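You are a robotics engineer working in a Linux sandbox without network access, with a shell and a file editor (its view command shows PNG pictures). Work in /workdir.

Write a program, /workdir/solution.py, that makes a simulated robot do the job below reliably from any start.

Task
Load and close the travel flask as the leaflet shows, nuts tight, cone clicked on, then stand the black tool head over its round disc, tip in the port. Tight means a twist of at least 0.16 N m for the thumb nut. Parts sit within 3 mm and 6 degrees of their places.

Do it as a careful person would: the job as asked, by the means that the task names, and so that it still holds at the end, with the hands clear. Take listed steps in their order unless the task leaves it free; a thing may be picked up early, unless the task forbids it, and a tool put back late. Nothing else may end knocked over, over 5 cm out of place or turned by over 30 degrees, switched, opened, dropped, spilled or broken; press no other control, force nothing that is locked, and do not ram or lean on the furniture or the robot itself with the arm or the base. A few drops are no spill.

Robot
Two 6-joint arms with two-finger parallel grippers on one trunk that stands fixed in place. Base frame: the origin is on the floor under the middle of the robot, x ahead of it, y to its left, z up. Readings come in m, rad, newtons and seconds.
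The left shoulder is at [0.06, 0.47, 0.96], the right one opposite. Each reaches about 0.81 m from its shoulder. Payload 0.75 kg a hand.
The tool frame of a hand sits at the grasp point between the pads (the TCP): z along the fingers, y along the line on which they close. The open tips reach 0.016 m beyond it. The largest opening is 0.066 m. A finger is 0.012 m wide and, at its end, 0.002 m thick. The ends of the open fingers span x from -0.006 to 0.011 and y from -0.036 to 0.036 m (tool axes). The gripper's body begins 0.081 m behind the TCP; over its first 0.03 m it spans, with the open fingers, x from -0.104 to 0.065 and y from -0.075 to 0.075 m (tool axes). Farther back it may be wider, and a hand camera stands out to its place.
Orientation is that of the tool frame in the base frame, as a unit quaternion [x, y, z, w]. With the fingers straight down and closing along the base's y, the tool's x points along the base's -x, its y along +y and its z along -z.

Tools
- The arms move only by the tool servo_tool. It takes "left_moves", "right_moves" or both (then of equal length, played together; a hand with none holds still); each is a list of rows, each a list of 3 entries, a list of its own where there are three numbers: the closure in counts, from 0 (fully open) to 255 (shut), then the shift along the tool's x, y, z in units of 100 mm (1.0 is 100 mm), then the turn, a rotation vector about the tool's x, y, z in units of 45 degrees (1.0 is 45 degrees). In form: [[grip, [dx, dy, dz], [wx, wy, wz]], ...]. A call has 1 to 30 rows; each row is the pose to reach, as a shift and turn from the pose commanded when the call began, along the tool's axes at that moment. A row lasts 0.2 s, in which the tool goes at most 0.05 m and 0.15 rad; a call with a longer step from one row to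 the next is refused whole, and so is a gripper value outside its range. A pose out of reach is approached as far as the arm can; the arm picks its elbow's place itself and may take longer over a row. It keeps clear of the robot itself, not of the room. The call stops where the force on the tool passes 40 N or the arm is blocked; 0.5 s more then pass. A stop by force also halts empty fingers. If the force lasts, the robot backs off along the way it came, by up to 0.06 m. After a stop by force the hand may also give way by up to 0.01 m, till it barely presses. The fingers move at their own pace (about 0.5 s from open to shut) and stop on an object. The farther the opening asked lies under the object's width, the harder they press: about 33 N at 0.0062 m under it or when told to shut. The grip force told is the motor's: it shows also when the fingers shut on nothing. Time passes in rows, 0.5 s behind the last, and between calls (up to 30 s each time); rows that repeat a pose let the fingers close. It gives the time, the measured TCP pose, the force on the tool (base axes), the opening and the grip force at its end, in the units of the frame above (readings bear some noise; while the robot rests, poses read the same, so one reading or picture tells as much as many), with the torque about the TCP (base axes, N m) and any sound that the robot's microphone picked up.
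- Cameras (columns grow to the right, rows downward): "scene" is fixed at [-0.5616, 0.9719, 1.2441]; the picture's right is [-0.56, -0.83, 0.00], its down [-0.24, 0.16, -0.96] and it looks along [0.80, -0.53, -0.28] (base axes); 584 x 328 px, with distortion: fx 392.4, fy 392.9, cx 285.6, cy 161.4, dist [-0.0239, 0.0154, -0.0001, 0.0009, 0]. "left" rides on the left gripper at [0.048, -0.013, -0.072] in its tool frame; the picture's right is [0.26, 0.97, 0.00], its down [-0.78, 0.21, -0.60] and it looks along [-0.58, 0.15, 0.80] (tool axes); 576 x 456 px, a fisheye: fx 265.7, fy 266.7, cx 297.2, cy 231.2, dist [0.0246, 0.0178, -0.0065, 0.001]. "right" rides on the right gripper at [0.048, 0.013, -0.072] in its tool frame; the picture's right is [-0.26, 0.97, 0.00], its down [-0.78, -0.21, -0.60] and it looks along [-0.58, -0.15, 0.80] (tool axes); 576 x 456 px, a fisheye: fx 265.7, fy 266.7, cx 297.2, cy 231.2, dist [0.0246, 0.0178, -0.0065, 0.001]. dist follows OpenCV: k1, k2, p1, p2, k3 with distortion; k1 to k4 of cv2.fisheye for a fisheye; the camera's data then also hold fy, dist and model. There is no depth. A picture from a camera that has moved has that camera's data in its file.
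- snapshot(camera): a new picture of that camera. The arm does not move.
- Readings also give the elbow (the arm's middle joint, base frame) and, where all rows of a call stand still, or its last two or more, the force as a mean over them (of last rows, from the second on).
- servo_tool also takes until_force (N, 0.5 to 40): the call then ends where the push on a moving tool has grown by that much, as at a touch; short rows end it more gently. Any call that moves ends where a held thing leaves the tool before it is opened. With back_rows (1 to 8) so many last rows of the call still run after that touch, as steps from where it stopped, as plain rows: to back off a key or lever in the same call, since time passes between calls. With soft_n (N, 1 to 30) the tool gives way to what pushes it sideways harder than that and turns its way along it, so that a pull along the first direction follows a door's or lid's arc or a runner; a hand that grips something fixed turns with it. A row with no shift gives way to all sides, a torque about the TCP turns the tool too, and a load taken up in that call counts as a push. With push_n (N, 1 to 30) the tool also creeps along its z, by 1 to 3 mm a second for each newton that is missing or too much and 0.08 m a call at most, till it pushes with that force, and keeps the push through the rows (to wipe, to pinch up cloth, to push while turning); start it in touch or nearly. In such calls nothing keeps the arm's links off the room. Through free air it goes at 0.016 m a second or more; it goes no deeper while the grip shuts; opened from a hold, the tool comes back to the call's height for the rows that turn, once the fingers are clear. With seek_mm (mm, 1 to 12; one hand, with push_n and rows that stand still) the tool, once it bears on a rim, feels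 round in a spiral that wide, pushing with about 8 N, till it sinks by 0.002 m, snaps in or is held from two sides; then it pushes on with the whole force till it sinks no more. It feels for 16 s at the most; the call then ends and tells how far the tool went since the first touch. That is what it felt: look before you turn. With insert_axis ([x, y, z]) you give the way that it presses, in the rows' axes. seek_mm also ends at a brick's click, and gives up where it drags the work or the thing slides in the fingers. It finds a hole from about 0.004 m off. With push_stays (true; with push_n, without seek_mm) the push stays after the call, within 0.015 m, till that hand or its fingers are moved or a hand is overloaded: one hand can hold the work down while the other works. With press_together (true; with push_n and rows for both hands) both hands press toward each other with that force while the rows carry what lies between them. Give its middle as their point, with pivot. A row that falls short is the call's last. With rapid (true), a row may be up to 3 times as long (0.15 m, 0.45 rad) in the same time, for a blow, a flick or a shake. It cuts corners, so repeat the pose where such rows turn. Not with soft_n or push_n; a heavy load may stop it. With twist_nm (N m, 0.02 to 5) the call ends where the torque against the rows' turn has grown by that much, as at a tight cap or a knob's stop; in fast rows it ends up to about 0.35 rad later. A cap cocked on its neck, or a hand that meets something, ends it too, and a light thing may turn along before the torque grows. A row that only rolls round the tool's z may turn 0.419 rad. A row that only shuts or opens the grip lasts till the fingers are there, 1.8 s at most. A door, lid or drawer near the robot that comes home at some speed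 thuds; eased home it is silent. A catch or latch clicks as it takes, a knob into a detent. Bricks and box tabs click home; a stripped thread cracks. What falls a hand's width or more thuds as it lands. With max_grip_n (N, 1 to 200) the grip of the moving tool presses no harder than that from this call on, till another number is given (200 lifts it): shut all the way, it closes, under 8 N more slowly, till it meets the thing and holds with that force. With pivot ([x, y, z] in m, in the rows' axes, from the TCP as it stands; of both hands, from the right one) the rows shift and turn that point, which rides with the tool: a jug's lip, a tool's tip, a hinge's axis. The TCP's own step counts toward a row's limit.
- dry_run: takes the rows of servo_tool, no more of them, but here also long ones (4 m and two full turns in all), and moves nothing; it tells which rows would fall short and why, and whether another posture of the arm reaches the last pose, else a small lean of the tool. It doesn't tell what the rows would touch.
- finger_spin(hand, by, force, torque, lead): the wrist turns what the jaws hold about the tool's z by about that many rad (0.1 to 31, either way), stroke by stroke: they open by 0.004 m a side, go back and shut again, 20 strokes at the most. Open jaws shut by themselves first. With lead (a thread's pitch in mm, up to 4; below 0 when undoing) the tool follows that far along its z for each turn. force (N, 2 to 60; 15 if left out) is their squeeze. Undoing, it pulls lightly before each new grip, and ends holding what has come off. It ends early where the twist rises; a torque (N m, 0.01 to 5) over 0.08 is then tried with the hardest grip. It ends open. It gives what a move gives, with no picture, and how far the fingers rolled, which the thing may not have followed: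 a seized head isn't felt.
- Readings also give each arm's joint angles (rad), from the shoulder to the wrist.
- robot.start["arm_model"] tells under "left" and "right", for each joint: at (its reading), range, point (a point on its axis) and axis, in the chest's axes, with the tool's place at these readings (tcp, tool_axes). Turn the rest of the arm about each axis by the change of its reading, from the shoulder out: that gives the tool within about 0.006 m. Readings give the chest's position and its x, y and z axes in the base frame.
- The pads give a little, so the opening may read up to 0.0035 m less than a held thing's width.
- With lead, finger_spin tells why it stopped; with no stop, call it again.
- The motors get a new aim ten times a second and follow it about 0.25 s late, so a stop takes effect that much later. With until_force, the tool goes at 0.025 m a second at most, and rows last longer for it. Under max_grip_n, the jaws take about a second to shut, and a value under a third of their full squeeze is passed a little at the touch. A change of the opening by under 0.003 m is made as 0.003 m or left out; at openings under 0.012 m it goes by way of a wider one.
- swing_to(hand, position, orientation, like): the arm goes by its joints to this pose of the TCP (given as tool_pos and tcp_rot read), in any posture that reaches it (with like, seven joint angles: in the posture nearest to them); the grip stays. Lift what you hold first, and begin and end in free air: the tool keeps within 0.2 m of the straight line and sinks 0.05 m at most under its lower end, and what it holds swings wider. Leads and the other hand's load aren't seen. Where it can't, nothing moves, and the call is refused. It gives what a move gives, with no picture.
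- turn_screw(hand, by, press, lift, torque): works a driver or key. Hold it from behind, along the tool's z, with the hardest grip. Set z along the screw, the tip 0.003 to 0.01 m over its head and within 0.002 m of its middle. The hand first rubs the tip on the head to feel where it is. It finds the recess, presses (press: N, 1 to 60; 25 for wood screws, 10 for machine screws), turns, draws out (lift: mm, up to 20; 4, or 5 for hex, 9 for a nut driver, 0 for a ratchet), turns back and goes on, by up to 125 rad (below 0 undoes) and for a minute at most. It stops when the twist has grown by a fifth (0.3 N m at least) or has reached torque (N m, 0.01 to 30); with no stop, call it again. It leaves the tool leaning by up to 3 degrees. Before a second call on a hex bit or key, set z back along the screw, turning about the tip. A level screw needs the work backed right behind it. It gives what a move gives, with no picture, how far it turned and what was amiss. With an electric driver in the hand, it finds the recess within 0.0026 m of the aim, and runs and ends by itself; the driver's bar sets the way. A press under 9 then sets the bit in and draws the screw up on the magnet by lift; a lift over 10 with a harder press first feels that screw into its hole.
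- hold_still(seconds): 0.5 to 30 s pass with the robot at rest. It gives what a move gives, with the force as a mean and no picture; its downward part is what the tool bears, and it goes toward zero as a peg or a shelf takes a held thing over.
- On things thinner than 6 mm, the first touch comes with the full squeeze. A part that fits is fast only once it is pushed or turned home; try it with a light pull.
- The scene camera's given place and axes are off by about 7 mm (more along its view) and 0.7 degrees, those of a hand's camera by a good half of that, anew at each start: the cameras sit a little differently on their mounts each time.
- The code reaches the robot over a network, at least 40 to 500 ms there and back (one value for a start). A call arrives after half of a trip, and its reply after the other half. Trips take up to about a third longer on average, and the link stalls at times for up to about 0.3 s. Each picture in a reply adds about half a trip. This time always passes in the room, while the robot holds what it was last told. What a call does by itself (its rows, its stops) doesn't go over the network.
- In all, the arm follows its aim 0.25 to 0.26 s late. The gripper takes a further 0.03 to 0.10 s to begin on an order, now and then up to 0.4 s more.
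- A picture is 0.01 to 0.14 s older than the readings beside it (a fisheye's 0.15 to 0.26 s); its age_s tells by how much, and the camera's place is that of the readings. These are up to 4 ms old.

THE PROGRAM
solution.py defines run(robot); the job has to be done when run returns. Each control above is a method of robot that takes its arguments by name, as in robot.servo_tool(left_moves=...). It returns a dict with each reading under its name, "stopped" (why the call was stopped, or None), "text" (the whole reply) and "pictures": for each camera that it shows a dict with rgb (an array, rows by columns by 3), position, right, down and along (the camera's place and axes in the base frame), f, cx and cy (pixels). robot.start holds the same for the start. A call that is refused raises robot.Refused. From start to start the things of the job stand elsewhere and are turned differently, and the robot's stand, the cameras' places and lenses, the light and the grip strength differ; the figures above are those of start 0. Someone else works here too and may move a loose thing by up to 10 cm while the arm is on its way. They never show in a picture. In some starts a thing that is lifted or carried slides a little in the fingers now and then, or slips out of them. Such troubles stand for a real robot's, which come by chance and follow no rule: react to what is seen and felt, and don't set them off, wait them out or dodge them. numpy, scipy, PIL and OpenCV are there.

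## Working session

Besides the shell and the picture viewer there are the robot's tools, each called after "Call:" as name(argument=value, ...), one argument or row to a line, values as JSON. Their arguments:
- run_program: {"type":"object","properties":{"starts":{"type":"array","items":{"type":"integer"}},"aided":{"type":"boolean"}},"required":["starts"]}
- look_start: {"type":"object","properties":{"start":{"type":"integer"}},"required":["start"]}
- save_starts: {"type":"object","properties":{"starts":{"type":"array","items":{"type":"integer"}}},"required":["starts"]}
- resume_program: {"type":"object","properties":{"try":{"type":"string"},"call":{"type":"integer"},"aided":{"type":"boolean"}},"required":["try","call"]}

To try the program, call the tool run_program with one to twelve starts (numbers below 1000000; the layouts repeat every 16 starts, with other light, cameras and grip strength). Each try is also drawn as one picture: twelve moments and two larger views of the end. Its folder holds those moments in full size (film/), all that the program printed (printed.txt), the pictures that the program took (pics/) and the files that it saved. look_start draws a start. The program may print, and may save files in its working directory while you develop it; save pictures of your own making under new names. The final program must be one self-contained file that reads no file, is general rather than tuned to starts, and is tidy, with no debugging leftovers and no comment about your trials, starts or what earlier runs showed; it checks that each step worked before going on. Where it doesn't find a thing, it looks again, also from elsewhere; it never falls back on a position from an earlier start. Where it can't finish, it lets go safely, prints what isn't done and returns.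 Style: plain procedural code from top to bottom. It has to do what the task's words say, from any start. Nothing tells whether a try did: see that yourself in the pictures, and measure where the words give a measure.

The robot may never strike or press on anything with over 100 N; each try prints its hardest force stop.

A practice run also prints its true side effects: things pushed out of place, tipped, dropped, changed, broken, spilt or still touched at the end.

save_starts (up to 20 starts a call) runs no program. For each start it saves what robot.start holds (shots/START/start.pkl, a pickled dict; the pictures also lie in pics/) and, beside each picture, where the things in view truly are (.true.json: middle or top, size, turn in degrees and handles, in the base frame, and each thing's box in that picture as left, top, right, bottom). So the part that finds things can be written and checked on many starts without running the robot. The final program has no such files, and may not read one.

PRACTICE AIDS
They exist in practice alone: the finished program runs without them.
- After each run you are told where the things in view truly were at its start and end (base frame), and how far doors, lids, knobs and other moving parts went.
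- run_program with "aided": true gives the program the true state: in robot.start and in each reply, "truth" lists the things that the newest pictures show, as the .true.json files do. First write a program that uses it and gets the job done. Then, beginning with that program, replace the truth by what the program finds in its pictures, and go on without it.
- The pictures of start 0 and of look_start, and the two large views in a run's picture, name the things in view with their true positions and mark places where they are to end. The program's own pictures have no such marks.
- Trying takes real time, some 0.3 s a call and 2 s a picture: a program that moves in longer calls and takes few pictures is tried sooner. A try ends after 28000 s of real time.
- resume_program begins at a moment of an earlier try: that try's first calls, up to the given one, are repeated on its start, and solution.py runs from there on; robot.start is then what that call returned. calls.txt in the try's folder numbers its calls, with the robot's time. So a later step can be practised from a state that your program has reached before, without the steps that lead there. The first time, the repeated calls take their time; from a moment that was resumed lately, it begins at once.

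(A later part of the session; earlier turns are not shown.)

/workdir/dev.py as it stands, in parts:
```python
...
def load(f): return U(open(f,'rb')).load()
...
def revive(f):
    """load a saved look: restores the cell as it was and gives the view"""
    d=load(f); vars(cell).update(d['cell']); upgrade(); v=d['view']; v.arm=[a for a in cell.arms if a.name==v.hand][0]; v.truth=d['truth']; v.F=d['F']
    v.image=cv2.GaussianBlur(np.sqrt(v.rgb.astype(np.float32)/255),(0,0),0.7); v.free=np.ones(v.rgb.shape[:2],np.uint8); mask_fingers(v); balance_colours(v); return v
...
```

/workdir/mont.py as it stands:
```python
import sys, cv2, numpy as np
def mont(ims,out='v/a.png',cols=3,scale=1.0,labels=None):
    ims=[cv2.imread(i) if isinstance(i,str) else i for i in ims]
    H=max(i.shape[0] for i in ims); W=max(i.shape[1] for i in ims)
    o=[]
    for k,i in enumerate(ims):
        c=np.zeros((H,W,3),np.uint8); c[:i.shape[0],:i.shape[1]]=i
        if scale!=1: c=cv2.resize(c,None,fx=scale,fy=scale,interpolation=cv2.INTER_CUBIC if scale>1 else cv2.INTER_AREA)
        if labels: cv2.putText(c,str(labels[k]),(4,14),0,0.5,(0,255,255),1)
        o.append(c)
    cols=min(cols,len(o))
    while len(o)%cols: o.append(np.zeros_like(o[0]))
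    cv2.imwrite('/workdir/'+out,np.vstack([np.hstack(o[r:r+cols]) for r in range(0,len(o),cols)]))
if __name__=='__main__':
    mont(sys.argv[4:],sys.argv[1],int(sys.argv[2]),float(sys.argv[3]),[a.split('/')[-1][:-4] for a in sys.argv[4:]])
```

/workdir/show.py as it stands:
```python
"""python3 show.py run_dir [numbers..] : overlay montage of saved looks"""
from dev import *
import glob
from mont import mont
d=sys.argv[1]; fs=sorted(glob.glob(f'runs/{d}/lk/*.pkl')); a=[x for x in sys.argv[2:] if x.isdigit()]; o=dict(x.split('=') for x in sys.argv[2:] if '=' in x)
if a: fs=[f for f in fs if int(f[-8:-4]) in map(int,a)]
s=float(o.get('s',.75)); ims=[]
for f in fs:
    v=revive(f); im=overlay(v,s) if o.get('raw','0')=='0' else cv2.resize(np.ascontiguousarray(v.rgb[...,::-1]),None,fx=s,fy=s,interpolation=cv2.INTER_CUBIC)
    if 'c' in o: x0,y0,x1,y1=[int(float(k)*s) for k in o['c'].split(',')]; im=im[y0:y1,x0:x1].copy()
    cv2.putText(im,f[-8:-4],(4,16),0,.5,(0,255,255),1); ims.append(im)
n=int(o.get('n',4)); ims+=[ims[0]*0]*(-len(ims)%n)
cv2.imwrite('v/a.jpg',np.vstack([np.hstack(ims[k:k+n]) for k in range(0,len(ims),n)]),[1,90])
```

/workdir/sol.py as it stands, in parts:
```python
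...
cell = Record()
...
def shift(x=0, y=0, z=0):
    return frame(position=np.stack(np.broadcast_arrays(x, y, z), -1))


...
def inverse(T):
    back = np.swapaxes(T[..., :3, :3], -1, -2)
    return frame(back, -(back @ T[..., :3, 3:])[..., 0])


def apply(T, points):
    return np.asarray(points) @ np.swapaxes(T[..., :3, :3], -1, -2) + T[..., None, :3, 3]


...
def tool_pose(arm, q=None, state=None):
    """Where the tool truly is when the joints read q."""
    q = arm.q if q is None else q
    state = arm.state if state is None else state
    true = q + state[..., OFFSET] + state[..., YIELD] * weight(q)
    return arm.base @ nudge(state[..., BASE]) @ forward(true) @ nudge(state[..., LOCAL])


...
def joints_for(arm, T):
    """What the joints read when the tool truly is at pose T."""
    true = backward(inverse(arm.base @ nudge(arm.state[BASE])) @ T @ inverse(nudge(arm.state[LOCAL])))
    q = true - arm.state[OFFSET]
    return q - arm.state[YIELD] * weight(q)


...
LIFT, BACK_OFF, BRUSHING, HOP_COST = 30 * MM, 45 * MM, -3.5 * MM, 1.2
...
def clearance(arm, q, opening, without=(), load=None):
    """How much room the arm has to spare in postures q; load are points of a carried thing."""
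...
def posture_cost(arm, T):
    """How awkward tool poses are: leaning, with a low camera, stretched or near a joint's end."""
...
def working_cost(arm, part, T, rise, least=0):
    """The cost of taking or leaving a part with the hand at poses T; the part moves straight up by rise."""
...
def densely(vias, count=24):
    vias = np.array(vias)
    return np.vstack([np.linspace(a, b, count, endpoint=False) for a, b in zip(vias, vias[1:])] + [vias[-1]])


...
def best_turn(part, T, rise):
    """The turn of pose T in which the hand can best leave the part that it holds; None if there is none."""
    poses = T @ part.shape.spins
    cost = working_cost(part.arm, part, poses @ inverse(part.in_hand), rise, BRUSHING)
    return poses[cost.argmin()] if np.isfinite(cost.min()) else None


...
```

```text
truly, at the end (base frame, m): purple mini puck middle [0.392, 0.215, 0.866], turned 163.0 degrees; teal mini puck middle [0.383, 0.153, 0.866], turned 173.0 degrees; small ring lid middle [0.405, 0.182, 0.902], turned -97.0 degrees; small round disc middle [0.46, -0.005, 0.818], turned -90.0 degrees; tool head middle [0.605, -0.004, 0.825], turned 147.0 degrees; thumb nut middle [0.415, 0.264, 0.915], turned -161.0 degrees; thumb nut middle [0.395, 0.099, 0.915], turned -34.0 degrees; port cone middle [0.313, 0.035, 0.821], turned -95.0 degrees; travel flask middle [0.405, 0.181, 0.864], turned -97.0 degrees; flask board middle [0.415, 0.155, 0.808], turned -90.0 degrees; right shutter lamp middle [0.549, -0.376, 0.885], turned -90.0 degrees; small spot lamp middle [0.598, -0.516, 0.943], turned -90.0 degrees; right shutter button middle [0.738, 0.19, 0.863], slid to -0.0 (shut 0.0, open 0.003); left shutter lamp middle [0.602, -0.223, 0.885], turned -90.0 degrees; x-ray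 lamp middle [0.564, -0.3, 0.885], turned -90.0 degrees; right mirror knob middle [0.695, -0.454, 1.033], turned to 40.0 degrees (shut -150.0, open 150.0)
truly, parts that move: left mirror knob turns from -150 (shut) to 150 (open) degrees: 0 at the start, 0 to 0 on the way, 0 at the end; cream cable tag turns from -70 (shut) to 70 (open) degrees: -0 at the start, -0 to -0 on the way, -0 at the end; yellow cable tag turns from -70 (shut) to 70 (open) degrees: 0 at the start, 0 to 0 on the way, 0 at the end; right mirror knob turns from -150 (shut) to 150 (open) degrees: 40 at the start, 40 to 40 on the way, 40 at the end; scan button slides from 0 (shut) to 3 (open) mm: -0 at the start, -0 to -0 on the way, -0 at the end; voltage dial turns from 0 (shut) to 270 (open) degrees: 270 at the start, 270 to 270 on the way, 270 at the end; right shutter button slides from 0 (shut) to 3 (open) mm: -0 at the start, -0 to -0 on the way, -0 at the end; x-ray off button slides from 0 (shut) to 3 (open) mm: -0 at the start, -0 to -0 on the way, -0 at the end
    ~~~~~~~~^^^^^^^^^^^^^^^^^^^
  File "/workdir/sol.py", line 1523, in grip_nut
    raise Trouble(f"the {nut.name} is not between the fingers")
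sol.Trouble: the second nut is not between the fingers

start 36: the program ran to its end; ended at 399 s after 174 calls; force stops 4, the hardest at 40 N; side effects: dw purple on the floor; picture: runs/026_start36/film.png
truly, at the start (base frame, m): orange mini puck middle [0.465, -0.21, 0.83], turned -90.0 degrees; purple mini puck middle [0.536, -0.221, 0.83], turned -77.0 degrees; teal mini puck middle [0.377, -0.265, 0.827], turned 93.0 degrees; small ring lid middle [0.465, 0.355, 0.814], turned -90.0 degrees; small round disc middle [0.51, -0.055, 0.818], turned -90.0 degrees; tool head middle [0.655, -0.054, 0.825], turned 147.0 degrees; thumb nut middle [0.357, -0.201, 0.815], turned 156.0 degrees; port cone middle [0.377, -0.016, 0.821], turned 17.0 degrees; travel flask middle [0.465, 0.13, 0.864], turned -90.0 degrees; x-ray lamp middle [0.614, -0.35, 0.885], turned -90.0 degrees; flask board middle [0.465, 0.105, 0.808], turned -90.0 degrees; right shutter lamp middle [0.599, -0.426, 0.885], turned -90.0 degrees; left shutter lamp middle [0.652, -0.273, 0.885], turned -90.0 degrees; left mirror knob middle [0.74, -0.287, 1.039], turned to 0.0 degrees (shut -150.0, open 150.0); cream cable tag middle [0.418, -0.604, 0.834], turned to -0.0 degrees (shut -70.0, open 70.0); yellow cable tag middle [0.431, -0.598, 0.825], turned to 0.0 degrees (shut -70.0, open 70.0)
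truly, at the end (base frame, m): orange mini puck middle [0.465, -0.209, 0.83], turned -90.0 degrees; teal mini puck middle [0.447, 0.1, 0.866], turned -68.0 degrees; small ring lid middle [0.465, 0.356, 0.814], turned -90.0 degrees; small round disc middle [0.51, -0.055, 0.818], turned -90.0 degrees; tool head middle [0.655, -0.054, 0.825], turned 147.0 degrees; thumb nut middle [0.357, -0.2, 0.815], turned 156.0 degrees; thumb nut middle [0.538, -0.147, 0.815], turned -142.0 degrees; port cone middle [0.377, -0.017, 0.821], turned 18.0 degrees; x-ray lamp middle [0.614, -0.35, 0.885], turned -90.0 degrees; right shutter lamp middle [0.599, -0.426, 0.885], turned -90.0 degrees; left shutter lamp middle [0.652, -0.273, 0.885], turned -90.0 degrees; small spot lamp middle [0.648, -0.565, 0.943], turned -90.0 degrees; left mirror knob middle [0.74, -0.287, 1.039], turned to 0.0 degrees (shut -150.0, open 150.0); right mirror knob middle [0.745, -0.503, 1.033], turned to 40.0 degrees (shut -150.0, open 150.0); yellow cable tag middle [0.431, -0.598, 0.825], turned to 0.0 degrees (shut -70.0, open 70.0); flask leaflet middle [0.489, 0.694, 0.933], turned -90.0 degrees
truly, parts that move: left mirror knob turns from -150 (shut) to 150 (open) degrees: 0 at the start, 0 to 0 on the way, 0 at the end; cream cable tag turns from -70 (shut) to 70 (open) degrees: -0 at the start, -0 to -0 on the way, -0 at the end; yellow cable tag turns from -70 (shut) to 70 (open) degrees: 0 at the start, 0 to 0 on the way, 0 at the end; right mirror knob turns from -150 (shut) to 150 (open) degrees: 40 at the start, 40 to 40 on the way, 40 at the end; x-ray off button slides from 0 (shut) to 3 (open) mm: -0 at the start, -0 to -0 on the way, -0 at the end; x-ray start button slides from 0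 (shut) to 3 (open) mm: -0 at the start, -0 to -0 on the way, -0 at the end; scan button slides from 0 (shut) to 3 (open) mm: -0 at the start, -0 to -0 on the way, -0 at the end; right shutter button slides from 0 (shut) to 3 (open) mm: -0 at the start, -0 to -0 on the way, -0 at the end
ach_for
    search(part, [view])
    ~~~~~~^^^^^^^^^^^^^^
  File "/workdir/sol.py", line 1233, in search
    raise Trouble(f"the {part.name} was not found")
sol.Trouble: the purple puck was not found

start 39: the program ran to its end; ended at 1570 s after 743 calls; force stops 0; side effects: none; picture: runs/026_start39/film.png
truly, at the start (base frame, m): orange mini puck middle [0.483, -0.315, 0.827], turned 117.0 degrees; purple mini puck middle [0.564, -0.264, 0.83], turned 180.0 degrees; teal mini puck middle [0.367, -0.267, 0.83], turned 30.0 degrees; small ring lid middle [0.465, 0.305, 0.814], turned -90.0 degrees; small round disc middle [0.517, -0.134, 0.818], turned -160.0 degrees; tool head middle [0.655, -0.104, 0.825], turned 147.0 degrees; thumb nut middle [0.393, -0.145, 0.815], turned -90.0 degrees; thumb nut middle [0.372, -0.194, 0.815], turned 52.0 degrees; port cone middle [0.397, -0.075, 0.821], turned -90.0 degrees; travel flask middle [0.465, 0.08, 0.864], turned -90.0 degrees; flask board middle [0.465, 0.055, 0.808], turned -90.0 degrees
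truly, at the end (base frame, m): small ring lid middle [0.464, 0.077, 0.902], turned 86.0 degrees; small round disc middle [0.463, 0.077, 0.912], turned 125.0 degrees; tool head middle [0.461, 0.073, 0.985], turned 67.0 degrees; thumb nut middle [0.458, -0.006, 0.915], turned -107.0 degrees; thumb nut middle [0.468, 0.159, 0.915], turned -2.0 degrees; port cone middle [0.463, 0.077, 0.924], turned 169.0 degrees; flask leaflet middle [0.46, 0.653, 0.933], turned -91.0 degrees; right shutter lamp middle [0.599, -0.476, 0.885], turned -90.0 degrees; x-ray lamp middle [0.613, -0.4, 0.885], turned -90.0 degrees; cream cable tag middle [0.418, -0.654, 0.834], turned to -0.0 degrees (shut -70.0, open 70.0); yellow cable tag middle [0.431, -0.648, 0.825], turned to 0.0 degrees (shut -70.0, open 70.0); small spot lamp middle [0.648, -0.616, 0.943], turned -90.0 degrees; left shutter lamp middle [0.652, -0.323, 0.885], turned -90.0 degrees; right mirror knob middle [0.745, -0.554, 1.033], turned to 40.0 degrees (shut -150.0, open 150.0)
truly, parts that move: cream cable tag turns from -70 (shut) to 70 (open) degrees: -0 at the start, -0 to -0 on the way, -0 at the end; yellow cable tag turns from -70 (shut) to 70 (open) degrees: 0 at the start, 0 to 0 on the way, 0 at the end; x-ray off button slides from 0 (shut) to 3 (open) mm: -0 at the start, -0 to -0 on the way, -0 at the end; x-ray start button slides from 0 (shut) to 3 (open) mm: -0 at the start, -0 to -0 on the way, -0 at the end; left mirror knob turns from -150 (shut) to 150 (open) degrees: 0 at the start, 0 to 0 on the way, 0 at the end; scan button slides from 0 (shut) to 3 (open) mm: -0 at the start, -0 to -0 on the way, -0 at the end; right shutter button slides from 0 (shut) to 3 (open) mm: -0 at the start, -0 to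 -0 on the way, -0 at the end; left shutter button slides from 0 (shut) to 3 (open) mm: -0 at the start, -0 to -0 on the way, -0 at the end
ALL DONE

start 40: the program ran to its end; ended at 1308 s after 621 calls; force stops 0; side effects: tool head is still touched; picture: runs/026_start40/film.png
truly, at the start (base frame, m): orange mini puck middle [0.472, -0.211, 0.828], turned -9.0 degrees; purple mini puck middle [0.569, -0.115, 0.83], turned 79.0 degrees; teal mini puck middle [0.382, -0.197, 0.83], turned 149.0 degrees; small ring lid middle [0.465, 0.405, 0.814], turned -90.0 degrees; small round disc middle [0.51, -0.005, 0.818], turned -90.0 degrees; tool head middle [0.655, -0.004, 0.825], turned 147.0 degrees; thumb nut middle [0.347, -0.058, 0.81], turned 134.0 degrees; thumb nut middle [0.502, -0.086, 0.815], turned 180.0 degrees; port cone middle [0.397, 0.025, 0.821], turned -90.0 degrees; travel flask middle [0.465, 0.18, 0.864], turned -90.0 degrees; flask board middle [0.465, 0.155, 0.808], turned -90.0 degrees; x-ray lamp middle [0.614, -0.3, 0.885], turned -90.0 degrees; left shutter lamp middle [0.652, -0.223, 0.885], turned -90.0 degrees; right shutter lamp middle [0.599, -0.376, 0.885], turned -90.0 degrees; left mirror knob middle [0.74, -0.238, 1.039], turned to 0.0 degrees (shut -150.0, open 150.0)
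truly, at the end (base frame, m): small ring lid middle [0.457, 0.177, 0.902], turned -90.0 degrees; small round disc middle [0.456, 0.177, 0.912], turned 119.0 degrees; tool head middle [0.489, -0.045, 0.901], turned -81.0 degrees; thumb nut middle [0.457, 0.094, 0.915], turned 81.0 degrees; thumb nut middle [0.456, 0.26, 0.915], turned -164.0 degrees; port cone middle [0.456, 0.177, 0.924], turned 15.0 degrees; left shutter lamp middle [0.652, -0.223, 0.885], turned -90.0 degrees; flask board middle [0.465, 0.155, 0.808], turned -90.0 degrees; travel flask middle [0.456, 0.177, 0.864], turned -90.0 degrees; x-ray lamp middle [0.614, -0.3, 0.885], turned -90.0 degrees; scan button middle [0.788, 0.1, 0.863], slid to -0.0 (shut 0.0, open 0.003); left mirror knob middle [0.74, -0.238, 1.039], turned to 0.0 degrees (shut -150.0, open 150.0); right shutter lamp middle [0.599, -0.376, 0.885], turned -90.0 degrees; right shutter button middle [0.788, 0.19, 0.863], slid to -0.0 (shut 0.0, open 0.003); voltage dial middle [0.86, 0.114, 0.866], turned to 270.0 degrees (shut 0.0, open 270.0); flask leaflet middle [0.473, 0.767, 0.933], turned -86.0 degrees
truly, parts that move: left mirror knob turns from -150 (shut) to 150 (open) degrees: 0 at the start, 0 to 0 on the way, 0 at the end; cream cable tag turns from -70 (shut) to 70 (open) degrees: -0 at the start, -0 to -0 on the way, -0 at the end; yellow cable tag turns from -70 (shut) to 70 (open) degrees: 0 at the start, 0 to 0 on the way, 0 at the end; x-ray off button slides from 0 (shut) to 3 (open) mm: -0 at the start, -0 to -0 on the way, -0 at the end; x-ray start button slides from 0 (shut) to 3 (open) mm: -0 at the start, -0 to -0 on the way, -0 at the end; left shutter button slides from 0 (shut) to 3 (open) mm: -0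 at the start, -0 to -0 on the way, -0 at the end; right mirror knob turns from -150 (shut) to 150 (open) degrees: 40 at the start, 40 to 40 on the way, 40 at the end; right shutter button slides from 0 (shut) to 3 (open) mm: -0 at the start, -0 to -0 on the way, -0 at the end
           ~~~~~~~~~~~~^^
Refused: row 1 steps farther than a row can; nothing moved

start 42: the program ran to its end; ended at 688 s after 278 calls; force stops 4, the hardest at 40 N; side effects: none; picture: runs/026_start42/film.png
truly, at the start (base frame, m): orange mini puck middle [0.515, -0.26, 0.83], turned -90.0 degrees; purple mini puck middle [0.634, -0.291, 0.828], turned 77.0 degrees; teal mini puck middle [0.412, -0.279, 0.83], turned -28.0 degrees; small ring lid middle [0.515, 0.305, 0.814], turned -90.0 degrees; small round disc middle [0.564, -0.141, 0.818], turned -2.0 degrees; tool head middle [0.705, -0.104, 0.825], turned 147.0 degrees; thumb nut middle [0.472, -0.18, 0.815], turned 29.0 degrees; thumb nut middle [0.395, -0.206, 0.809], turned -24.0 degrees; port cone middle [0.447, -0.075, 0.821], turned -90.0 degrees; travel flask middle [0.515, 0.08, 0.864], turned -90.0 degrees; flask board middle [0.515, 0.055, 0.808], turned -90.0 degrees; right shutter lamp middle [0.649, -0.476, 0.885], turned -90.0 degrees; x-ray lamp middle [0.664, -0.4, 0.885], turned -90.0 degrees; left shutter lamp middle [0.702, -0.323, 0.885], turned -90.0 degrees; cream cable tag middle [0.468, -0.654, 0.834], turned to -0.0 degrees (shut -70.0, open 70.0); yellow cable tag middle [0.481, -0.648, 0.825], turned to 0.0 degrees (shut -70.0, open 70.0)
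truly, at the end (base frame, m): orange mini puck middle [0.515, -0.26, 0.83], turned -90.0 degrees; purple mini puck middle [0.437, -0.015, 0.833], turned -60.0 degrees; teal mini puck middle [0.498, 0.051, 0.866], turned -132.0 degrees; small ring lid middle [0.515, 0.305, 0.814], turned -90.0 degrees; small round disc middle [0.564, -0.141, 0.818], turned -2.0 degrees; tool head middle [0.705, -0.104, 0.825], turned 147.0 degrees; thumb nut middle [0.472, -0.179, 0.815], turned 29.0 degrees; thumb nut middle [0.396, -0.206, 0.809], turned -23.0 degrees; port cone middle [0.446, -0.081, 0.821], turned -89.0 degrees; travel flask middle [0.516, 0.081, 0.864], turned -90.0 degrees; flask board middle [0.515, 0.055, 0.808], turned -90.0 degrees; cream cable tag middle [0.468, -0.654, 0.834], turned to -0.0 degrees (shut -70.0, open 70.0); right shutter lamp middle [0.649, -0.476, 0.885], turned -90.0 degrees; yellow cable tag middle [0.481, -0.648, 0.825], turned to 0.0 degrees (shut -70.0, open 70.0); x-ray lamp middle [0.664, -0.4, 0.885], turned -90.0 degrees; left shutter lamp middle [0.702, -0.323, 0.885], turned -90.0 degrees
truly, parts that move: cream cable tag turns from -70 (shut) to 70 (open) degrees: -0 at the start, -0 to -0 on the way, -0 at the end; yellow cable tag turns from -70 (shut) to 70 (open) degrees: 0 at the start, 0 to 0 on the way, 0 at the end; left mirror knob turns from -150 (shut) to 150 (open) degrees: 0 at the start, 0 to 0 on the way, 0 at the end; scan button slides from 0 (shut) to 3 (open) mm: -0 at the start, -0 to -0 on the way, -0 at the end; right shutter button slides from 0 (shut) to 3 (open) mm: -0 at the start, -0 to -0 on the way, -0 at the end; right mirror knob turns from -150 (shut) to 150 (open) degrees: 40 at the start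, 40 to 40 on the way, 40 at the end; left shutter button slides from 0 (shut) to 3 (open) mm: -0 at the start, -0 to -0 on the way, -0 at the end; x-ray off button slides from 0 (shut) to 3 (open) mm: -0 at the start, -0 to -0 on the way, -0 at the end
632, in put_in
    place = fetch(part, goal)
  File "/workdir/sol.py", line 1465, in fetch
    raise Trouble(f"the {part.name} could not be gripped")
sol.Trouble: the purple puck could not be gripped

start 44: the program ran to its end; ended at 480 s after 260 calls; force stops 0; side effects: none; picture: runs/026_start44/film.png
truly, at the start (base frame, m): orange mini puck middle [0.415, -0.26, 0.83], turned -90.0 degrees; purple mini puck middle [0.493, -0.26, 0.83], turned -90.0 degrees; teal mini puck middle [0.337, -0.26, 0.83], turned -90.0 degrees; small ring lid middle [0.415, 0.305, 0.814], turned -90.0 degrees; small round disc middle [0.46, -0.105, 0.818], turned -90.0 degrees; tool head middle [0.605, -0.104, 0.825], turned 147.0 degrees; thumb nut middle [0.313, -0.137, 0.815], turned -38.0 degrees; thumb nut middle [0.488, -0.209, 0.815], turned 83.0 degrees; port cone middle [0.306, -0.067, 0.821], turned -154.0 degrees; travel flask middle [0.415, 0.08, 0.864], turned -90.0 degrees; flask board middle [0.415, 0.055, 0.808], turned -90.0 degrees; left shutter lamp middle [0.602, -0.323, 0.885], turned -90.0 degrees; x-ray lamp middle [0.563, -0.4, 0.885], turned -90.0 degrees; left mirror knob middle [0.69, -0.338, 1.039], turned to 0.0 degrees (shut -150.0, open 150.0); right shutter lamp middle [0.549, -0.476, 0.885], turned -90.0 degrees
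truly, at the end (base frame, m): orange mini puck middle [0.415, -0.26, 0.83], turned -90.0 degrees; purple mini puck middle [0.493, -0.26, 0.83], turned -90.0 degrees; teal mini puck middle [0.336, -0.257, 0.83], turned -177.0 degrees; small ring lid middle [0.415, 0.305, 0.814], turned -90.0 degrees; small round disc middle [0.46, -0.105, 0.818], turned -90.0 degrees; tool head middle [0.605, -0.104, 0.825], turned 147.0 degrees; thumb nut middle [0.313, -0.137, 0.815], turned -38.0 degrees; thumb nut middle [0.488, -0.209, 0.815], turned 83.0 degrees; port cone middle [0.306, -0.067, 0.821], turned -154.0 degrees; x-ray lamp middle [0.563, -0.4, 0.885], turned -90.0 degrees; left shutter lamp middle [0.602, -0.323, 0.885], turned -90.0 degrees; right shutter lamp middle [0.549, -0.476, 0.885], turned -90.0 degrees; flask board middle [0.415, 0.055, 0.808], turned -90.0 degrees; flask leaflet middle [0.399, 0.665, 0.933], turned -86.0 degrees; travel flask middle [0.415, 0.08, 0.864], turned -90.0 degrees; small spot lamp middle [0.598, -0.616, 0.943], turned -90.0 degrees
truly, parts that move: left mirror knob turns from -150 (shut) to 150 (open) degrees: 0 at the start, 0 to 0 on the way, 0 at the end; cream cable tag turns from -70 (shut) to 70 (open) degrees: -0 at the start, -0 to -0 on the way, -0 at the end; yellow cable tag turns from -70 (shut) to 70 (open) degrees: 0 at the start, 0 to 0 on the way, 0 at the end; x-ray off button slides from 0 (shut) to 3 (open) mm: -0 at the start, -0 to -0 on the way, -0 at the end; x-ray start button slides from 0 (shut) to 3 (open) mm: -0 at the start, -0 to -0 on the way, -0 at the end; scan button slides from 0 (shut) to 3 (open) mm: -0 at the start, -0 to -0 on the way, -0 at the end; right shutter button slides from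 0 (shut) to 3 (open) mm: -0 at the start, -0 to -0 on the way, -0 at the end
 1632, in put_in
    place = fetch(part, goal)
  File "/workdir/sol.py", line 1465, in fetch
    raise Trouble(f"the {part.name} could not be gripped")
sol.Trouble: the teal puck could not be gripped

start 45: the program ran to its end; ended at 1206 s after 586 calls; force stops 0; side effects: none; picture: runs/026_start45/film.png
truly, at the start (base frame, m): orange mini puck middle [0.415, -0.16, 0.83], turned -90.0 degrees; purple mini puck middle [0.51, -0.189, 0.83], turned -58.0 degrees; teal mini puck middle [0.322, -0.196, 0.83], turned 172.0 degrees; small ring lid middle [0.415, 0.405, 0.814], turned -90.0 degrees; small round disc middle [0.468, -0.03, 0.818], turned 12.0 degrees; tool head middle [0.605, -0.004, 0.825], turned 147.0 degrees; thumb nut middle [0.295, -0.083, 0.809], turned -108.0 degrees; thumb nut middle [0.355, -0.115, 0.815], turned -17.0 degrees; port cone middle [0.339, 0.013, 0.821], turned 92.0 degrees; travel flask middle [0.415, 0.18, 0.864], turned -90.0 degrees; flask board middle [0.415, 0.155, 0.808], turned -90.0 degrees; x-ray lamp middle [0.564, -0.3, 0.885], turned -90.0 degrees; left shutter lamp middle [0.602, -0.223, 0.885], turned -90.0 degrees; right shutter lamp middle [0.549, -0.376, 0.885], turned -90.0 degrees; left mirror knob middle [0.69, -0.238, 1.039], turned to 0.0 degrees (shut -150.0, open 150.0)
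truly, at the end (base frame, m): small ring lid middle [0.414, 0.181, 0.902], turned -89.0 degrees; small round disc middle [0.414, 0.182, 0.912], turned -174.0 degrees; tool head middle [0.415, 0.186, 0.985], turned -110.0 degrees; thumb nut middle [0.412, 0.263, 0.915], turned 116.0 degrees; port cone middle [0.414, 0.182, 0.924], turned 96.0 degrees; cream cable tag middle [0.368, -0.554, 0.834], turned to -0.0 degrees (shut -70.0, open 70.0); right shutter lamp middle [0.549, -0.376, 0.885], turned -90.0 degrees; small spot lamp middle [0.598, -0.516, 0.943], turned -90.0 degrees; yellow cable tag middle [0.381, -0.548, 0.825], turned to 0.0 degrees (shut -70.0, open 70.0); x-ray lamp middle [0.564, -0.3, 0.885], turned -90.0 degrees; right mirror knob middle [0.695, -0.454, 1.033], turned to 40.0 degrees (shut -150.0, open 150.0); flask leaflet middle [0.424, 0.77, 0.933], turned -93.0 degrees; travel flask middle [0.414, 0.181, 0.864], turned -89.0 degrees; left shutter lamp middle [0.602, -0.223, 0.885], turned -90.0 degrees; red sample puck middle [0.61, 0.44, 0.812], turned -90.0 degrees
truly, parts that move: left mirror knob turns from -150 (shut) to 150 (open) degrees: 0 at the start, 0 to 0 on the way, 0 at the end; cream cable tag turns from -70 (shut) to 70 (open) degrees: -0 at the start, -0 to -0 on the way, -0 at the end; yellow cable tag turns from -70 (shut) to 70 (open) degrees: 0 at the start, 0 to 0 on the way, 0 at the end; scan button slides from 0 (shut) to 3 (open) mm: -0 at the start, -0 to -0 on the way, -0 at the end; right shutter button slides from 0 (shut) to 3 (open) mm: -0 at the start, -0 to -0 on the way, -0 at the end; left shutter button slides from 0 (shut) to 3 (open) mm: -0 at the start, -0 to -0 on the way, -0 at the end; voltage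 dial turns from 0 (shut) to 270 (open) degrees: 270 at the start, 270 to 270 on the way, 270 at the end; goniometer turntable turns from -16 (shut) to 16 (open) degrees: 0 at the start, 0 to 0 on the way, 0 at the end
ALL DONE

start 46: the program ran to its end; ended at 1303 s after 591 calls; force stops 0; side effects: none; picture: runs/026_start46/film.png
truly, at the start (base frame, m): orange mini puck middle [0.465, -0.16, 0.83], turned -90.0 degrees; purple mini puck middle [0.55, -0.196, 0.83], turned -4.0 degrees; teal mini puck middle [0.376, -0.209, 0.828], turned 26.0 degrees; small ring lid middle [0.465, 0.405, 0.814], turned -90.0 degrees; small round disc middle [0.513, -0.048, 0.818], turned 7.0 degrees; tool head middle [0.655, -0.004, 0.825], turned 147.0 degrees; thumb nut middle [0.346, -0.034, 0.811], turned 60.0 degrees; thumb nut middle [0.417, -0.067, 0.815], turned 22.0 degrees; port cone middle [0.397, 0.025, 0.821], turned -90.0 degrees; travel flask middle [0.465, 0.18, 0.864], turned -90.0 degrees; flask board middle [0.465, 0.155, 0.808], turned -90.0 degrees; x-ray lamp middle [0.614, -0.3, 0.885], turned -90.0 degrees; right shutter lamp middle [0.599, -0.376, 0.885], turned -90.0 degrees; left shutter lamp middle [0.652, -0.223, 0.885], turned -90.0 degrees
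truly, at the end (base frame, m): small ring lid middle [0.462, 0.181, 0.902], turned -93.0 degrees; small round disc middle [0.462, 0.181, 0.912], turned 128.0 degrees; tool head middle [0.655, -0.004, 0.825], turned 147.0 degrees; thumb nut middle [0.458, 0.097, 0.915], turned 133.0 degrees; thumb nut middle [0.465, 0.263, 0.915], turned 18.0 degrees; port cone middle [0.462, 0.181, 0.924], turned -58.0 degrees; left shutter lamp middle [0.652, -0.223, 0.885], turned -90.0 degrees; scan button middle [0.788, 0.1, 0.863], slid to -0.0 (shut 0.0, open 0.003); x-ray lamp middle [0.614, -0.3, 0.885], turned -90.0 degrees; flask board middle [0.465, 0.155, 0.808], turned -90.0 degrees; travel flask middle [0.462, 0.18, 0.864], turned -92.0 degrees; voltage dial middle [0.86, 0.114, 0.866], turned to 270.0 degrees (shut 0.0, open 270.0); left mirror knob middle [0.74, -0.238, 1.039], turned to 0.0 degrees (shut -150.0, open 150.0); right shutter button middle [0.788, 0.19, 0.863], slid to -0.0 (shut 0.0, open 0.003); puck tongs middle [0.925, 0.006, 0.815], turned 0.0 degrees; right shutter lamp middle [0.599, -0.376, 0.885], turned -90.0 degrees
truly, parts that move: yellow cable tag turns from -70 (shut) to 70 (open) degrees: 0 at the start, 0 to 0 on the way, 0 at the end; right mirror knob turns from -150 (shut) to 150 (open) degrees: 40 at the start, 40 to 40 on the way, 40 at the end; spray bottle trigger turns from 0 (shut) to 20 (open) degrees: -0 at the start, -0 to -0 on the way, -0 at the end; x-ray off button slides from 0 (shut) to 3 (open) mm: -0 at the start, -0 to -0 on the way, -0 at the end; left mirror knob turns from -150 (shut) to 150 (open) degrees: 0 at the start, 0 to 0 on the way, 0 at the end; scan button slides from 0 (shut) to 3 (open) mm: -0 at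 the start, -0 to -0 on the way, -0 at the end; cream cable tag turns from -70 (shut) to 70 (open) degrees: -0 at the start, -0 to -0 on the way, -0 at the end; right shutter button slides from 0 (shut) to 3 (open) mm: -0 at the start, -0 to -0 on the way, -0 at the end
 place = fetch(part, goal)
  File "/workdir/sol.py", line 1456, in fetch
    raise Trouble(f"no hand can bring the {part.name} to its place")
sol.Trouble: no hand can bring the tool head to its place

start 47: the program ran to its end; ended at 1705 s after 845 calls; force stops 2, the hardest at 40 N; side effects: none; picture: runs/026_start47/film.png
truly, at the start (base frame, m): orange mini puck middle [0.465, -0.16, 0.83], turned -90.0 degrees; purple mini puck middle [0.549, -0.186, 0.83], turned -177.0 degrees; teal mini puck middle [0.371, -0.158, 0.83], turned -36.0 degrees; small ring lid middle [0.472, 0.426, 0.814], turned -87.0 degrees; small round disc middle [0.507, -0.051, 0.818], turned -5.0 degrees; tool head middle [0.655, -0.004, 0.825], turned 147.0 degrees; thumb nut middle [0.393, -0.045, 0.815], turned -90.0 degrees; thumb nut middle [0.417, -0.097, 0.815], turned -90.0 degrees; port cone middle [0.366, 0.023, 0.821], turned 160.0 degrees; travel flask middle [0.465, 0.18, 0.864], turned -90.0 degrees; flask board middle [0.465, 0.155, 0.808], turned -90.0 degrees; x-ray lamp middle [0.614, -0.3, 0.885], turned -90.0 degrees; left shutter lamp middle [0.652, -0.223, 0.885], turned -90.0 degrees; right shutter lamp middle [0.599, -0.376, 0.885], turned -90.0 degrees; left mirror knob middle [0.74, -0.237, 1.039], turned to 0.0 degrees (shut -150.0, open 150.0)
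truly, at the end (base frame, m): small ring lid middle [0.43, 0.172, 0.902], turned -114.0 degrees; small round disc middle [0.429, 0.172, 0.912], turned 93.0 degrees; tool head middle [0.719, 0.433, 0.82], turned 160.0 degrees; thumb nut middle [0.395, 0.096, 0.915], turned -9.0 degrees; port cone middle [0.429, 0.172, 0.924], turned 123.0 degrees; travel flask middle [0.43, 0.172, 0.864], turned -115.0 degrees; flask board middle [0.465, 0.155, 0.808], turned -90.0 degrees; white sample pin middle [0.638, 0.434, 0.831], turned -89.0 degrees; yellow sample pin middle [0.646, 0.458, 0.831], turned -89.0 degrees; red sample pin middle [0.659, 0.42, 0.831], turned -89.0 degrees; red sample puck middle [0.658, 0.441, 0.812], turned -89.0 degrees; green sample pin middle [0.67, 0.458, 0.831], turned -89.0 degrees; blue sample pin middle [0.678, 0.435, 0.831], turned -89.0 degrees; silver sample puck middle [0.67, 0.55, 0.812], turned -90.0 degrees; right shutter lamp middle [0.599, -0.376, 0.885], turned -90.0 degrees; small spot lamp middle [0.648, -0.515, 0.943], turned -90.0 degrees
truly, parts that move: left mirror knob turns from -150 (shut) to 150 (open) degrees: 0 at the start, 0 to 0 on the way, 0 at the end; cream cable tag turns from -70 (shut) to 70 (open) degrees: -0 at the start, -0 to -0 on the way, -0 at the end; yellow cable tag turns from -70 (shut) to 70 (open) degrees: 0 at the start, 0 to 0 on the way, 0 at the end; x-ray off button slides from 0 (shut) to 3 (open) mm: -0 at the start, -0 to -0 on the way, -0 at the end; right mirror knob turns from -150 (shut) to 150 (open) degrees: 40 at the start, 40 to 40 on the way, 40 at the end; scan button slides from 0 (shut) to 3 (open) mm: -0 at the start, -0 to -0 on the way, -0 at the end; right shutter button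 slides from 0 (shut) to 3 (open) mm: -0 at the start, -0 to -0 on the way, -0 at the end; voltage dial turns from 0 (shut) to 270 (open) degrees: 270 at the start, 270 to 270 on the way, 270 at the end
 place = fetch(part, goal)
  File "/workdir/sol.py", line 1456, in fetch
    raise Trouble(f"no hand can bring the {part.name} to its place")
sol.Trouble: no hand can bring the tool head to its place
```

```bash
cd /workdir
for d in runs/026*; do echo $d $(grep END $d/log.txt); done; W=150 ./S 026_start34 026_start44 | head -70
```

```text
runs/026_start32 [535 1245s] END calls 535 clock 1245.3 cpu 79 real 2324 MB 275
runs/026_start33 [658 1408s] END calls 658 clock 1408.2 cpu 66 real 2854 MB 220
runs/026_start34 [122 251s] END calls 122 clock 251.2 cpu 30 real 433 MB 228
runs/026_start35 [528 1060s] END calls 528 clock 1059.9 cpu 74 real 2228 MB 230
runs/026_start36 [174 398s] END calls 174 clock 398.3 cpu 38 real 651 MB 257
runs/026_start39 [743 1570s] END calls 743 clock 1569.6 cpu 70 real 3041 MB 211
runs/026_start40 [621 1308s] END calls 621 clock 1307.6 cpu 75 real 2616 MB 223
runs/026_start42 [278 688s] END calls 278 clock 687.5 cpu 49 real 1029 MB 200
runs/026_start44 [260 480s] END calls 260 clock 479.6 cpu 60 real 840 MB 218
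runs/026_start45 [586 1206s] END calls 586 clock 1205.7 cpu 67 real 2323 MB 272
runs/026_start46 [591 1303s] END calls 591 clock 1303.0 cpu 71 real 2474 MB 222
runs/026_start47 [845 1705s] END calls 845 clock 1704.8 cpu 122 real 3447 MB 198
## runs/026_start34
0 == find the flask
37 == find the parts
37 plan teal puck 1 False cost 3.39 to [-79.6 -95.1 0. ] 0 lean 8
56 plan teal puck 0 True cost 0.94 to [-18.3 -31.4 36. ] 0 lean 24
70 plan teal puck 0 True cost 2.08 to [-18.3 -31.4 36. ] 0 lean 24
94 == load the teal puck
94 plan purple puck 1 False cost 3.98 to [-79.6 -95.1 0. ] 0 lean 8
116 plan purple puck 0 True cost 1.51 to [-19. 29.4 36. ] 0 lean 24
122 search purple puck [-79.1 -93.9 24.9] lean 89.6 az 45 sup 0.66 col 0.65 n 72
 step(*a); cell.done=i+1; checkpoint(name)
 raise Trouble(f"no hand can bring the {part.name} to its place")
sol.Trouble: no hand can bring the purple puck to its place
## runs/026_start44
0 == find the flask
36 == find the parts
36 plan teal puck 1 True cost 1.34 to [-18.1 -31.1 36. ] 0 lean 15
56 plan teal puck 1 True cost 1.47 to [-18.1 -31.1 36. ] 0 lean 16
74 plan teal puck 1 True cost 1.48 to [-18.1 -31.1 36. ] 0 lean 16
92 plan teal puck 1 True cost 1.47 to [-18.1 -31.1 36. ] 0 lean 16
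111 plan teal puck 1 True cost 1.47 to [-18.1 -31.1 36. ] 0 lean 16
129 plan teal puck 1 True cost 1.46 to [-18.1 -31.1 36. ] 0 lean 16
149 plan teal puck 1 True cost 1.47 to [-18.1 -31.1 36. ] 0 lean 16
168 plan teal puck 1 True cost 1.47 to [-18.1 -31.1 36. ] 0 lean 16
186 plan teal puck 1 True cost 1.47 to [-18.1 -31.1 36. ] 0 lean 16
204 plan teal puck 1 True cost 1.46 to [-18.1 -31.1 36. ] 0 lean 16
222 plan teal puck 1 True cost 1.44 to [-18.1 -31.1 36. ] 0 lean 16
233 SLID teal puck [-81.2 -336.4 15.2] lean 2.1 az -31 sup 0.60 col 0.78 n 101 chg [0.7 1.3 -14.5 1.8 -1.2 0. ]
241 plan teal puck 1 True cost 1.46 to [-18.1 -31.1 36. ] 0 lean 16
 step(*a); cell.done=i+1; checkpoint(name)
 raise Trouble(f"the {part.name} could not be gripped")
sol.Trouble: the teal puck could not be gripped
```

```bash
cd /workdir && cat > R <<'EOF'
#!/bin/bash
# R run from to [width]: log lines between two call numbers
awk -v a=$2 -v b=$3 '{n=substr($1,2)+0} /^\[/ && n>=a && n<=b' runs/$1/log.txt | sed -e 's/  */ /g' -e 's/\[ /[/g' -e 's/ \]/]/g' -e 's/^\[\([0-9]*\) [0-9]*s\]/\1/' -e 's/true-est/t-e/' | cut -c1-${4:-190}
EOF
chmod +x R; ./R 026_start34 94 122; echo; ./R 026_start44 36 75
```

```text
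94 refit teal puck [-16.7 -32.4 34.8] lean 1.0 az -74 sup 0.59 col 0.32 n 120 chg [1.3 0.1 -1.5 0.1 1. -0.1] | t-e [-1.4 1.8 1.1] tilt 0
94 == checkpoint 94 load the teal puck
94 plan purple puck 1 last False cost 3.98 to [-79.6 -95.1 0.] 0 lean 8
100 refit purple puck [66.5 -299.1 0.6] lean 0.0 az -176 sup 0.66 col 0.79 n 123 chg [-0.7 -0.8 0.4 0.2 1.4 0.] | t-e [0.5 1.1 -0.6] tilt 0
103 refit purple puck [66.7 -299.3 0.7] lean 0.0 az -85 sup 0.71 col 0.80 n 114 chg [0.2 -0.2 0.1 0. 0. 0.] | t-e [0.3 1.3 -0.7] tilt 0
104 grip purple puck [-0. -0. -0.4 0.1 -0. 0.]
108 in hand purple puck [66.6 -299.2 29.4] lean 0.9 az -99 sup 0.80 col 0.82 n 82 chg [0.4 0. 0.2 0. -1. -0.] | t-e [0.4 1.6 -1.4] tilt 0
112 in hand purple puck [-84.6 -94. 30.6] lean 2.7 az 59 sup 0.11 col 0.11 n 82 chg [-0.8 -0.1 -0.2 -0.3 2.2 0.] | t-e [1.1 0.1 7.4] tilt 78
114 sunk purple puck [-0.1 0.5 -0.6 0.2 0.2 0.1]
114 force purple puck [0.5 0.9 5.1]
116 plan purple puck 0 last True cost 1.51 to [-19. 29.4 36.] 0 lean 24
122 refit purple puck [-78.6 -100.6 0.1] lean 0.0 az -165 sup 0.36 col -0.01 n 84 chg [-3.1 -5.1 0.7 -0.2 -0.2 0.] | t-e [-4.4 2.6 2.8] tilt 90
122 search purple puck [-79.1 -93.9 24.9] lean 89.6 az 45 sup 0.66 col 0.65 n 72
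122 Traceback (most recent call last):
122 END calls 122 clock 251.2 cpu 30 real 433 MB 228

36 == checkpoint 36 find the parts
36 lid [-0.1 225.3 0.] lean 0.1 az 39 t-e [0.1 -0.3 -0.] tilt 0
36 disc [44.7 -184.7 -0.] lean 1.1 az -175 t-e [0.4 -0.3 0.1] tilt 0
36 teal puck [-77.5 -340. 0.6] lean 0.6 az 74 t-e [-0.6 -0.2 -0.7] tilt 0
36 purple puck [77.9 -340.1 0.5] lean 1.1 az -179 t-e [0.5 0.1 -0.5] tilt 0
36 orange puck [-0.3 -340. 0.2] lean 0.9 az -164 t-e [0.6 0.1 -0.2] tilt 0
36 tool head [185.9 -274.9 0.2] lean 82.9 az 88 t-e [0.8 -0.8 5.3] tilt 83
36 cone [-109.5 -146.1 0.6] lean 1.2 az -53 t-e [0.3 -0.6 -1.5] tilt 0
36 first nut [73.1 -288.9 -0.7] lean 3.0 az -136 t-e [-174.8 72.1 0.] tilt 0
36 second nut [-101.6 -217. 1.1] lean 2.4 az 139 t-e [-0.2 -0.2 -1.8] tilt 0
36 plan teal puck 1 last True cost 1.34 to [-18.1 -31.1 36.] 0 lean 15
40 refit teal puck [-77.9 -338.4 -0.3] lean 0.0 az -39 sup 0.60 col 0.76 n 119 chg [-0.5 1.6 -1. 0.6 -0.2 -0.] | t-e [-0.1 -1.6 0.3] tilt 0
43 refit teal puck [-78.2 -338.6 -0.5] lean 0.0 az -63 sup 0.55 col 0.77 n 114 chg [-0.3 -0.2 -0.2 0. -0. 0.] | t-e [0.2 -1.4 0.5] tilt 0
45 grip teal puck [-0.3 -0.9 0.3 0.1 0.1 -0.6]
49 in hand teal puck [-77.7 -340.1 29.1] lean 1.1 az -79 sup 0.68 col 0.80 n 86 chg [-0. 0.1 -0. 0.6 -1.2 -0.] | t-e [-0.4 -1.5 -0.2] tilt 0
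52 in hand teal puck [-80.1 -336.2 28.4] lean 0.3 az 32 sup 0.66 col 0.79 n 87 chg [0. -0.1 -0.1 0.1 -0.1 0.] | t-e [0. -0.8 -0.4] tilt 2
54 sunk teal puck [-0.3 -0.2 -0. 0.2 0.2 0.3]
54 force teal puck [0.5 -0.9 7.4]
56 plan teal puck 1 last True cost 1.47 to [-18.1 -31.1 36.] 0 lean 16
59 refit teal puck [-78.8 -335.5 -0.3] lean 0.0 az -39 sup 0.61 col 0.75 n 119 chg [-0.1 -0.6 -0.3 -0.2 -0.2 -0.] | t-e [-0.2 -1.5 0.2] tilt 0
62 refit teal puck [-79. -335.5 -0.3] lean 0.0 az -33 sup 0.51 col 0.77 n 114 chg [-0. 0.2 -0. -0. 0. -0.] | t-e [-0. -1.5 0.3] tilt 0
63 grip teal puck [0.8 0.1 0.9 -0.2 0.2 -0.1]
67 in hand teal puck [-80.3 -335. 29.2] lean 2.1 az -69 sup 0.68 col 0.80 n 84 chg [0.4 -0.2 -0.3 0.4 -1.7 0.] | t-e [0.1 -1.3 -0.2] tilt 0
70 in hand teal puck [-79.1 -336.6 29.8] lean 0.3 az 110 sup 0.69 col 0.79 n 84 chg [-0.1 -0. 0. -0.1 0.1 0.] | t-e [0.2 -0.5 0.1] tilt 2
72 sunk teal puck [-1. -1. 0.4 -0. 0.3 -0.2]
72 force teal puck [0.7 -1.7 7.9]
74 plan teal puck 1 last True cost 1.48 to [-18.1 -31.1 36.] 0 lean 16
```

```bash
cd /workdir && export OMP_NUM_THREADS=1 && python3 show.py 026_start34 108 112 122 s=.8 n=3 && cat > t12.py <<'EOF'
from dev import *
s=pickle.load(open('shots/0/start.pkl','rb')); print([j['range'] for j in s['arm_model']['left']['joints']] if 'joints' in s['arm_model']['left'] else s['arm_model']['left'])
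v=revive('runs/026_start44/lk/0049.pkl'); p=cell.parts[2]; a=p.arm
T=cell.flask@p.seat@p.shape.spins@inverse(p.in_hand); q=joints_for(a,T); np.set_printoptions(precision=2)
for k in np.argsort(-q[:,2])[:4]: print(q[k],joints_for(a,shift(z=.062)@T[k]),joints_for(a,T[k]@shift(z=-BACK_OFF)),clearance(a,q[k],p.shape.opening,[p])*1e3)
EOF
python3 t12.py
```

```text
{'at': [1.05575, 0.28711, 0.0, 1.21178, 0.0007, 1.66382, 1.05191], 'range': [[-3.05433, 3.05433], [-1.81514, 1.22173], [0.0, 0.0], [0.03491, 3.10669], [-3.05433, 3.05433], [-1.8326, 2.19911], [-3.05433, 3.05433]], 'point': [[0.06, 0.47, -0.048], [0.06, 0.47, 0.0], [0.06, 0.47, 0.0], [0.13, 0.3464, 0.2709], [0.2282, 0.1728, 0.2852], [0.2774, 0.086, 0.2924], [0.2762, 0.0879, 0.1877]], 'axis': [[0.0, 0.0, -1.0], [0.8703, 0.4926, 0.0], [0.0, 0.0, 0.0], [0.8703, 0.4926, 0.0], [-0.4913, 0.868, -0.0718], [0.8703, 0.4926, -0.0007], [0.0111, -0.0181, 0.9998]], 'slides': [False, False, False, False, False, False, False], 'tcp': [0.2752, 0.0896, 0.0927], 'tool_axes': [[-0.9999, 0.003, 0.0103], [0.0032, 0.9998, 0.0181], [-0.0103, 0.0181, -0.9998]]}
[ 0.99  0.88  0.78 -0.01  1.22 -0.02] [ 0.99  0.89  0.54 -0.01  1.44 -0.02] [ 0.99  0.79  0.79 -0.01  1.29 -0.02] 0.6933335233231387
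[ 1.02  0.89  0.76 -0.09  1.24  0.28] [ 1.02  0.91  0.51 -0.09  1.47  0.26] [ 1.02  0.81  0.77 -0.09  1.32  0.28] 1.818450173437595
[ 0.97  0.89  0.75  0.07  1.25 -0.32] [ 0.97  0.91  0.5   0.06  1.48 -0.3 ] [ 0.96  0.81  0.76  0.07  1.32 -0.32] 2.2168997731804847
[ 1.04  0.92  0.69 -0.16  1.31  0.57] [ 1.04  0.99  0.35 -0.16  1.57  0.53] [ 1.05  0.85  0.68 -0.16  1.39  0.57] 0.5184500534832475
```

View /workdir/v/a.jpg

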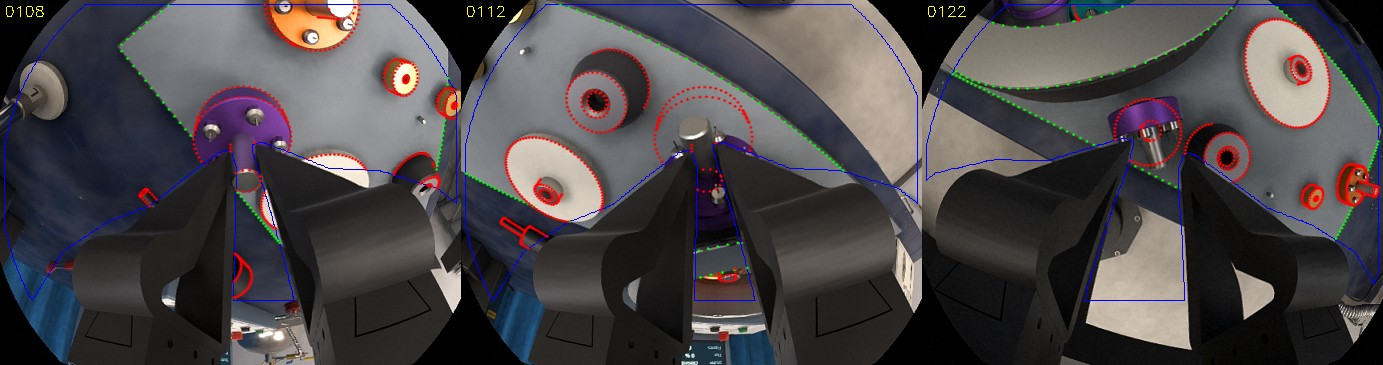

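```bash
cd /workdir && export OMP_NUM_THREADS=1 && cat > t12.py <<'EOF'
from dev import *
v=revive('runs/026_start44/lk/0049.pkl'); p=cell.parts[2]; a=p.arm
T=cell.flask@p.seat@p.shape.spins@inverse(p.in_hand); q=joints_for(a,T); np.set_printoptions(precision=2)
print(working_cost(a,p,T,.062,BRUSHING)); print(posture_cost(a,T)[0]); print(BRUSHING, best_turn(p,cell.flask@p.seat,.062))
print(q[:,2])
v=revive('runs/026_start34/lk/0108.pkl'); p=cell.parts[3]; a=p.arm
f=open('runs/026_start34/moves.pkl','rb'); M=[]
try:
    while 1: M.append(pickle.load(f))
except EOFError: pass
m=[m for m in M if m['n']>108][0]; path=densely(m['path'],8); sp=clearance(a,path,a.opening,[p],apply(p.in_hand,p.shape.skin)); np.set_printoptions(precision=0)
print(np.c_[(tool_pose(a,path)@p.in_hand)[:,:3,3]*1e3,sp*1e3][::2].T)
EOF
python3 t12.py
```

```text
[ inf  inf  inf  inf  inf  inf  inf  inf  inf  inf  inf 0.69 0.89 0.64  inf  inf  inf  inf  inf  inf  inf  inf  inf  inf]
[ inf  inf  inf  inf  inf  inf  inf  inf  inf  inf 0.55 0.41 0.37 0.42 0.58  inf  inf  inf  inf  inf  inf  inf  inf  inf]
-0.0035 [[ 0.29 -0.96 -0.   -0.02]
 [ 0.96  0.29 -0.   -0.03]
 [ 0.   -0.    1.    0.04]
 [ 0.    0.    0.    1.  ]]
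[0.21 0.21 0.21 0.21 0.21 0.21 0.21 0.21 0.21 0.55 0.69 0.76 0.78 0.75 0.67 0.52 0.21 0.21 0.21 0.21 0.21 0.21 0.21 0.21]
[[  67.   67.   67.   67.   67.   46.   15.  -26.  -75.  -72.  -72.  -74.  -80.]
 [-300. -300. -300. -300. -300. -239. -183. -132.  -90.  -86.  -85.  -89.  -95.]
 [  29.   29.   29.   29.   29.   80.  132.  185.  239.  187.  134.   82.   30.]
 [  15.   15.   15.   15.   15.   15.   15.   15.   15.   15.   15.   -5.    5.]]
```

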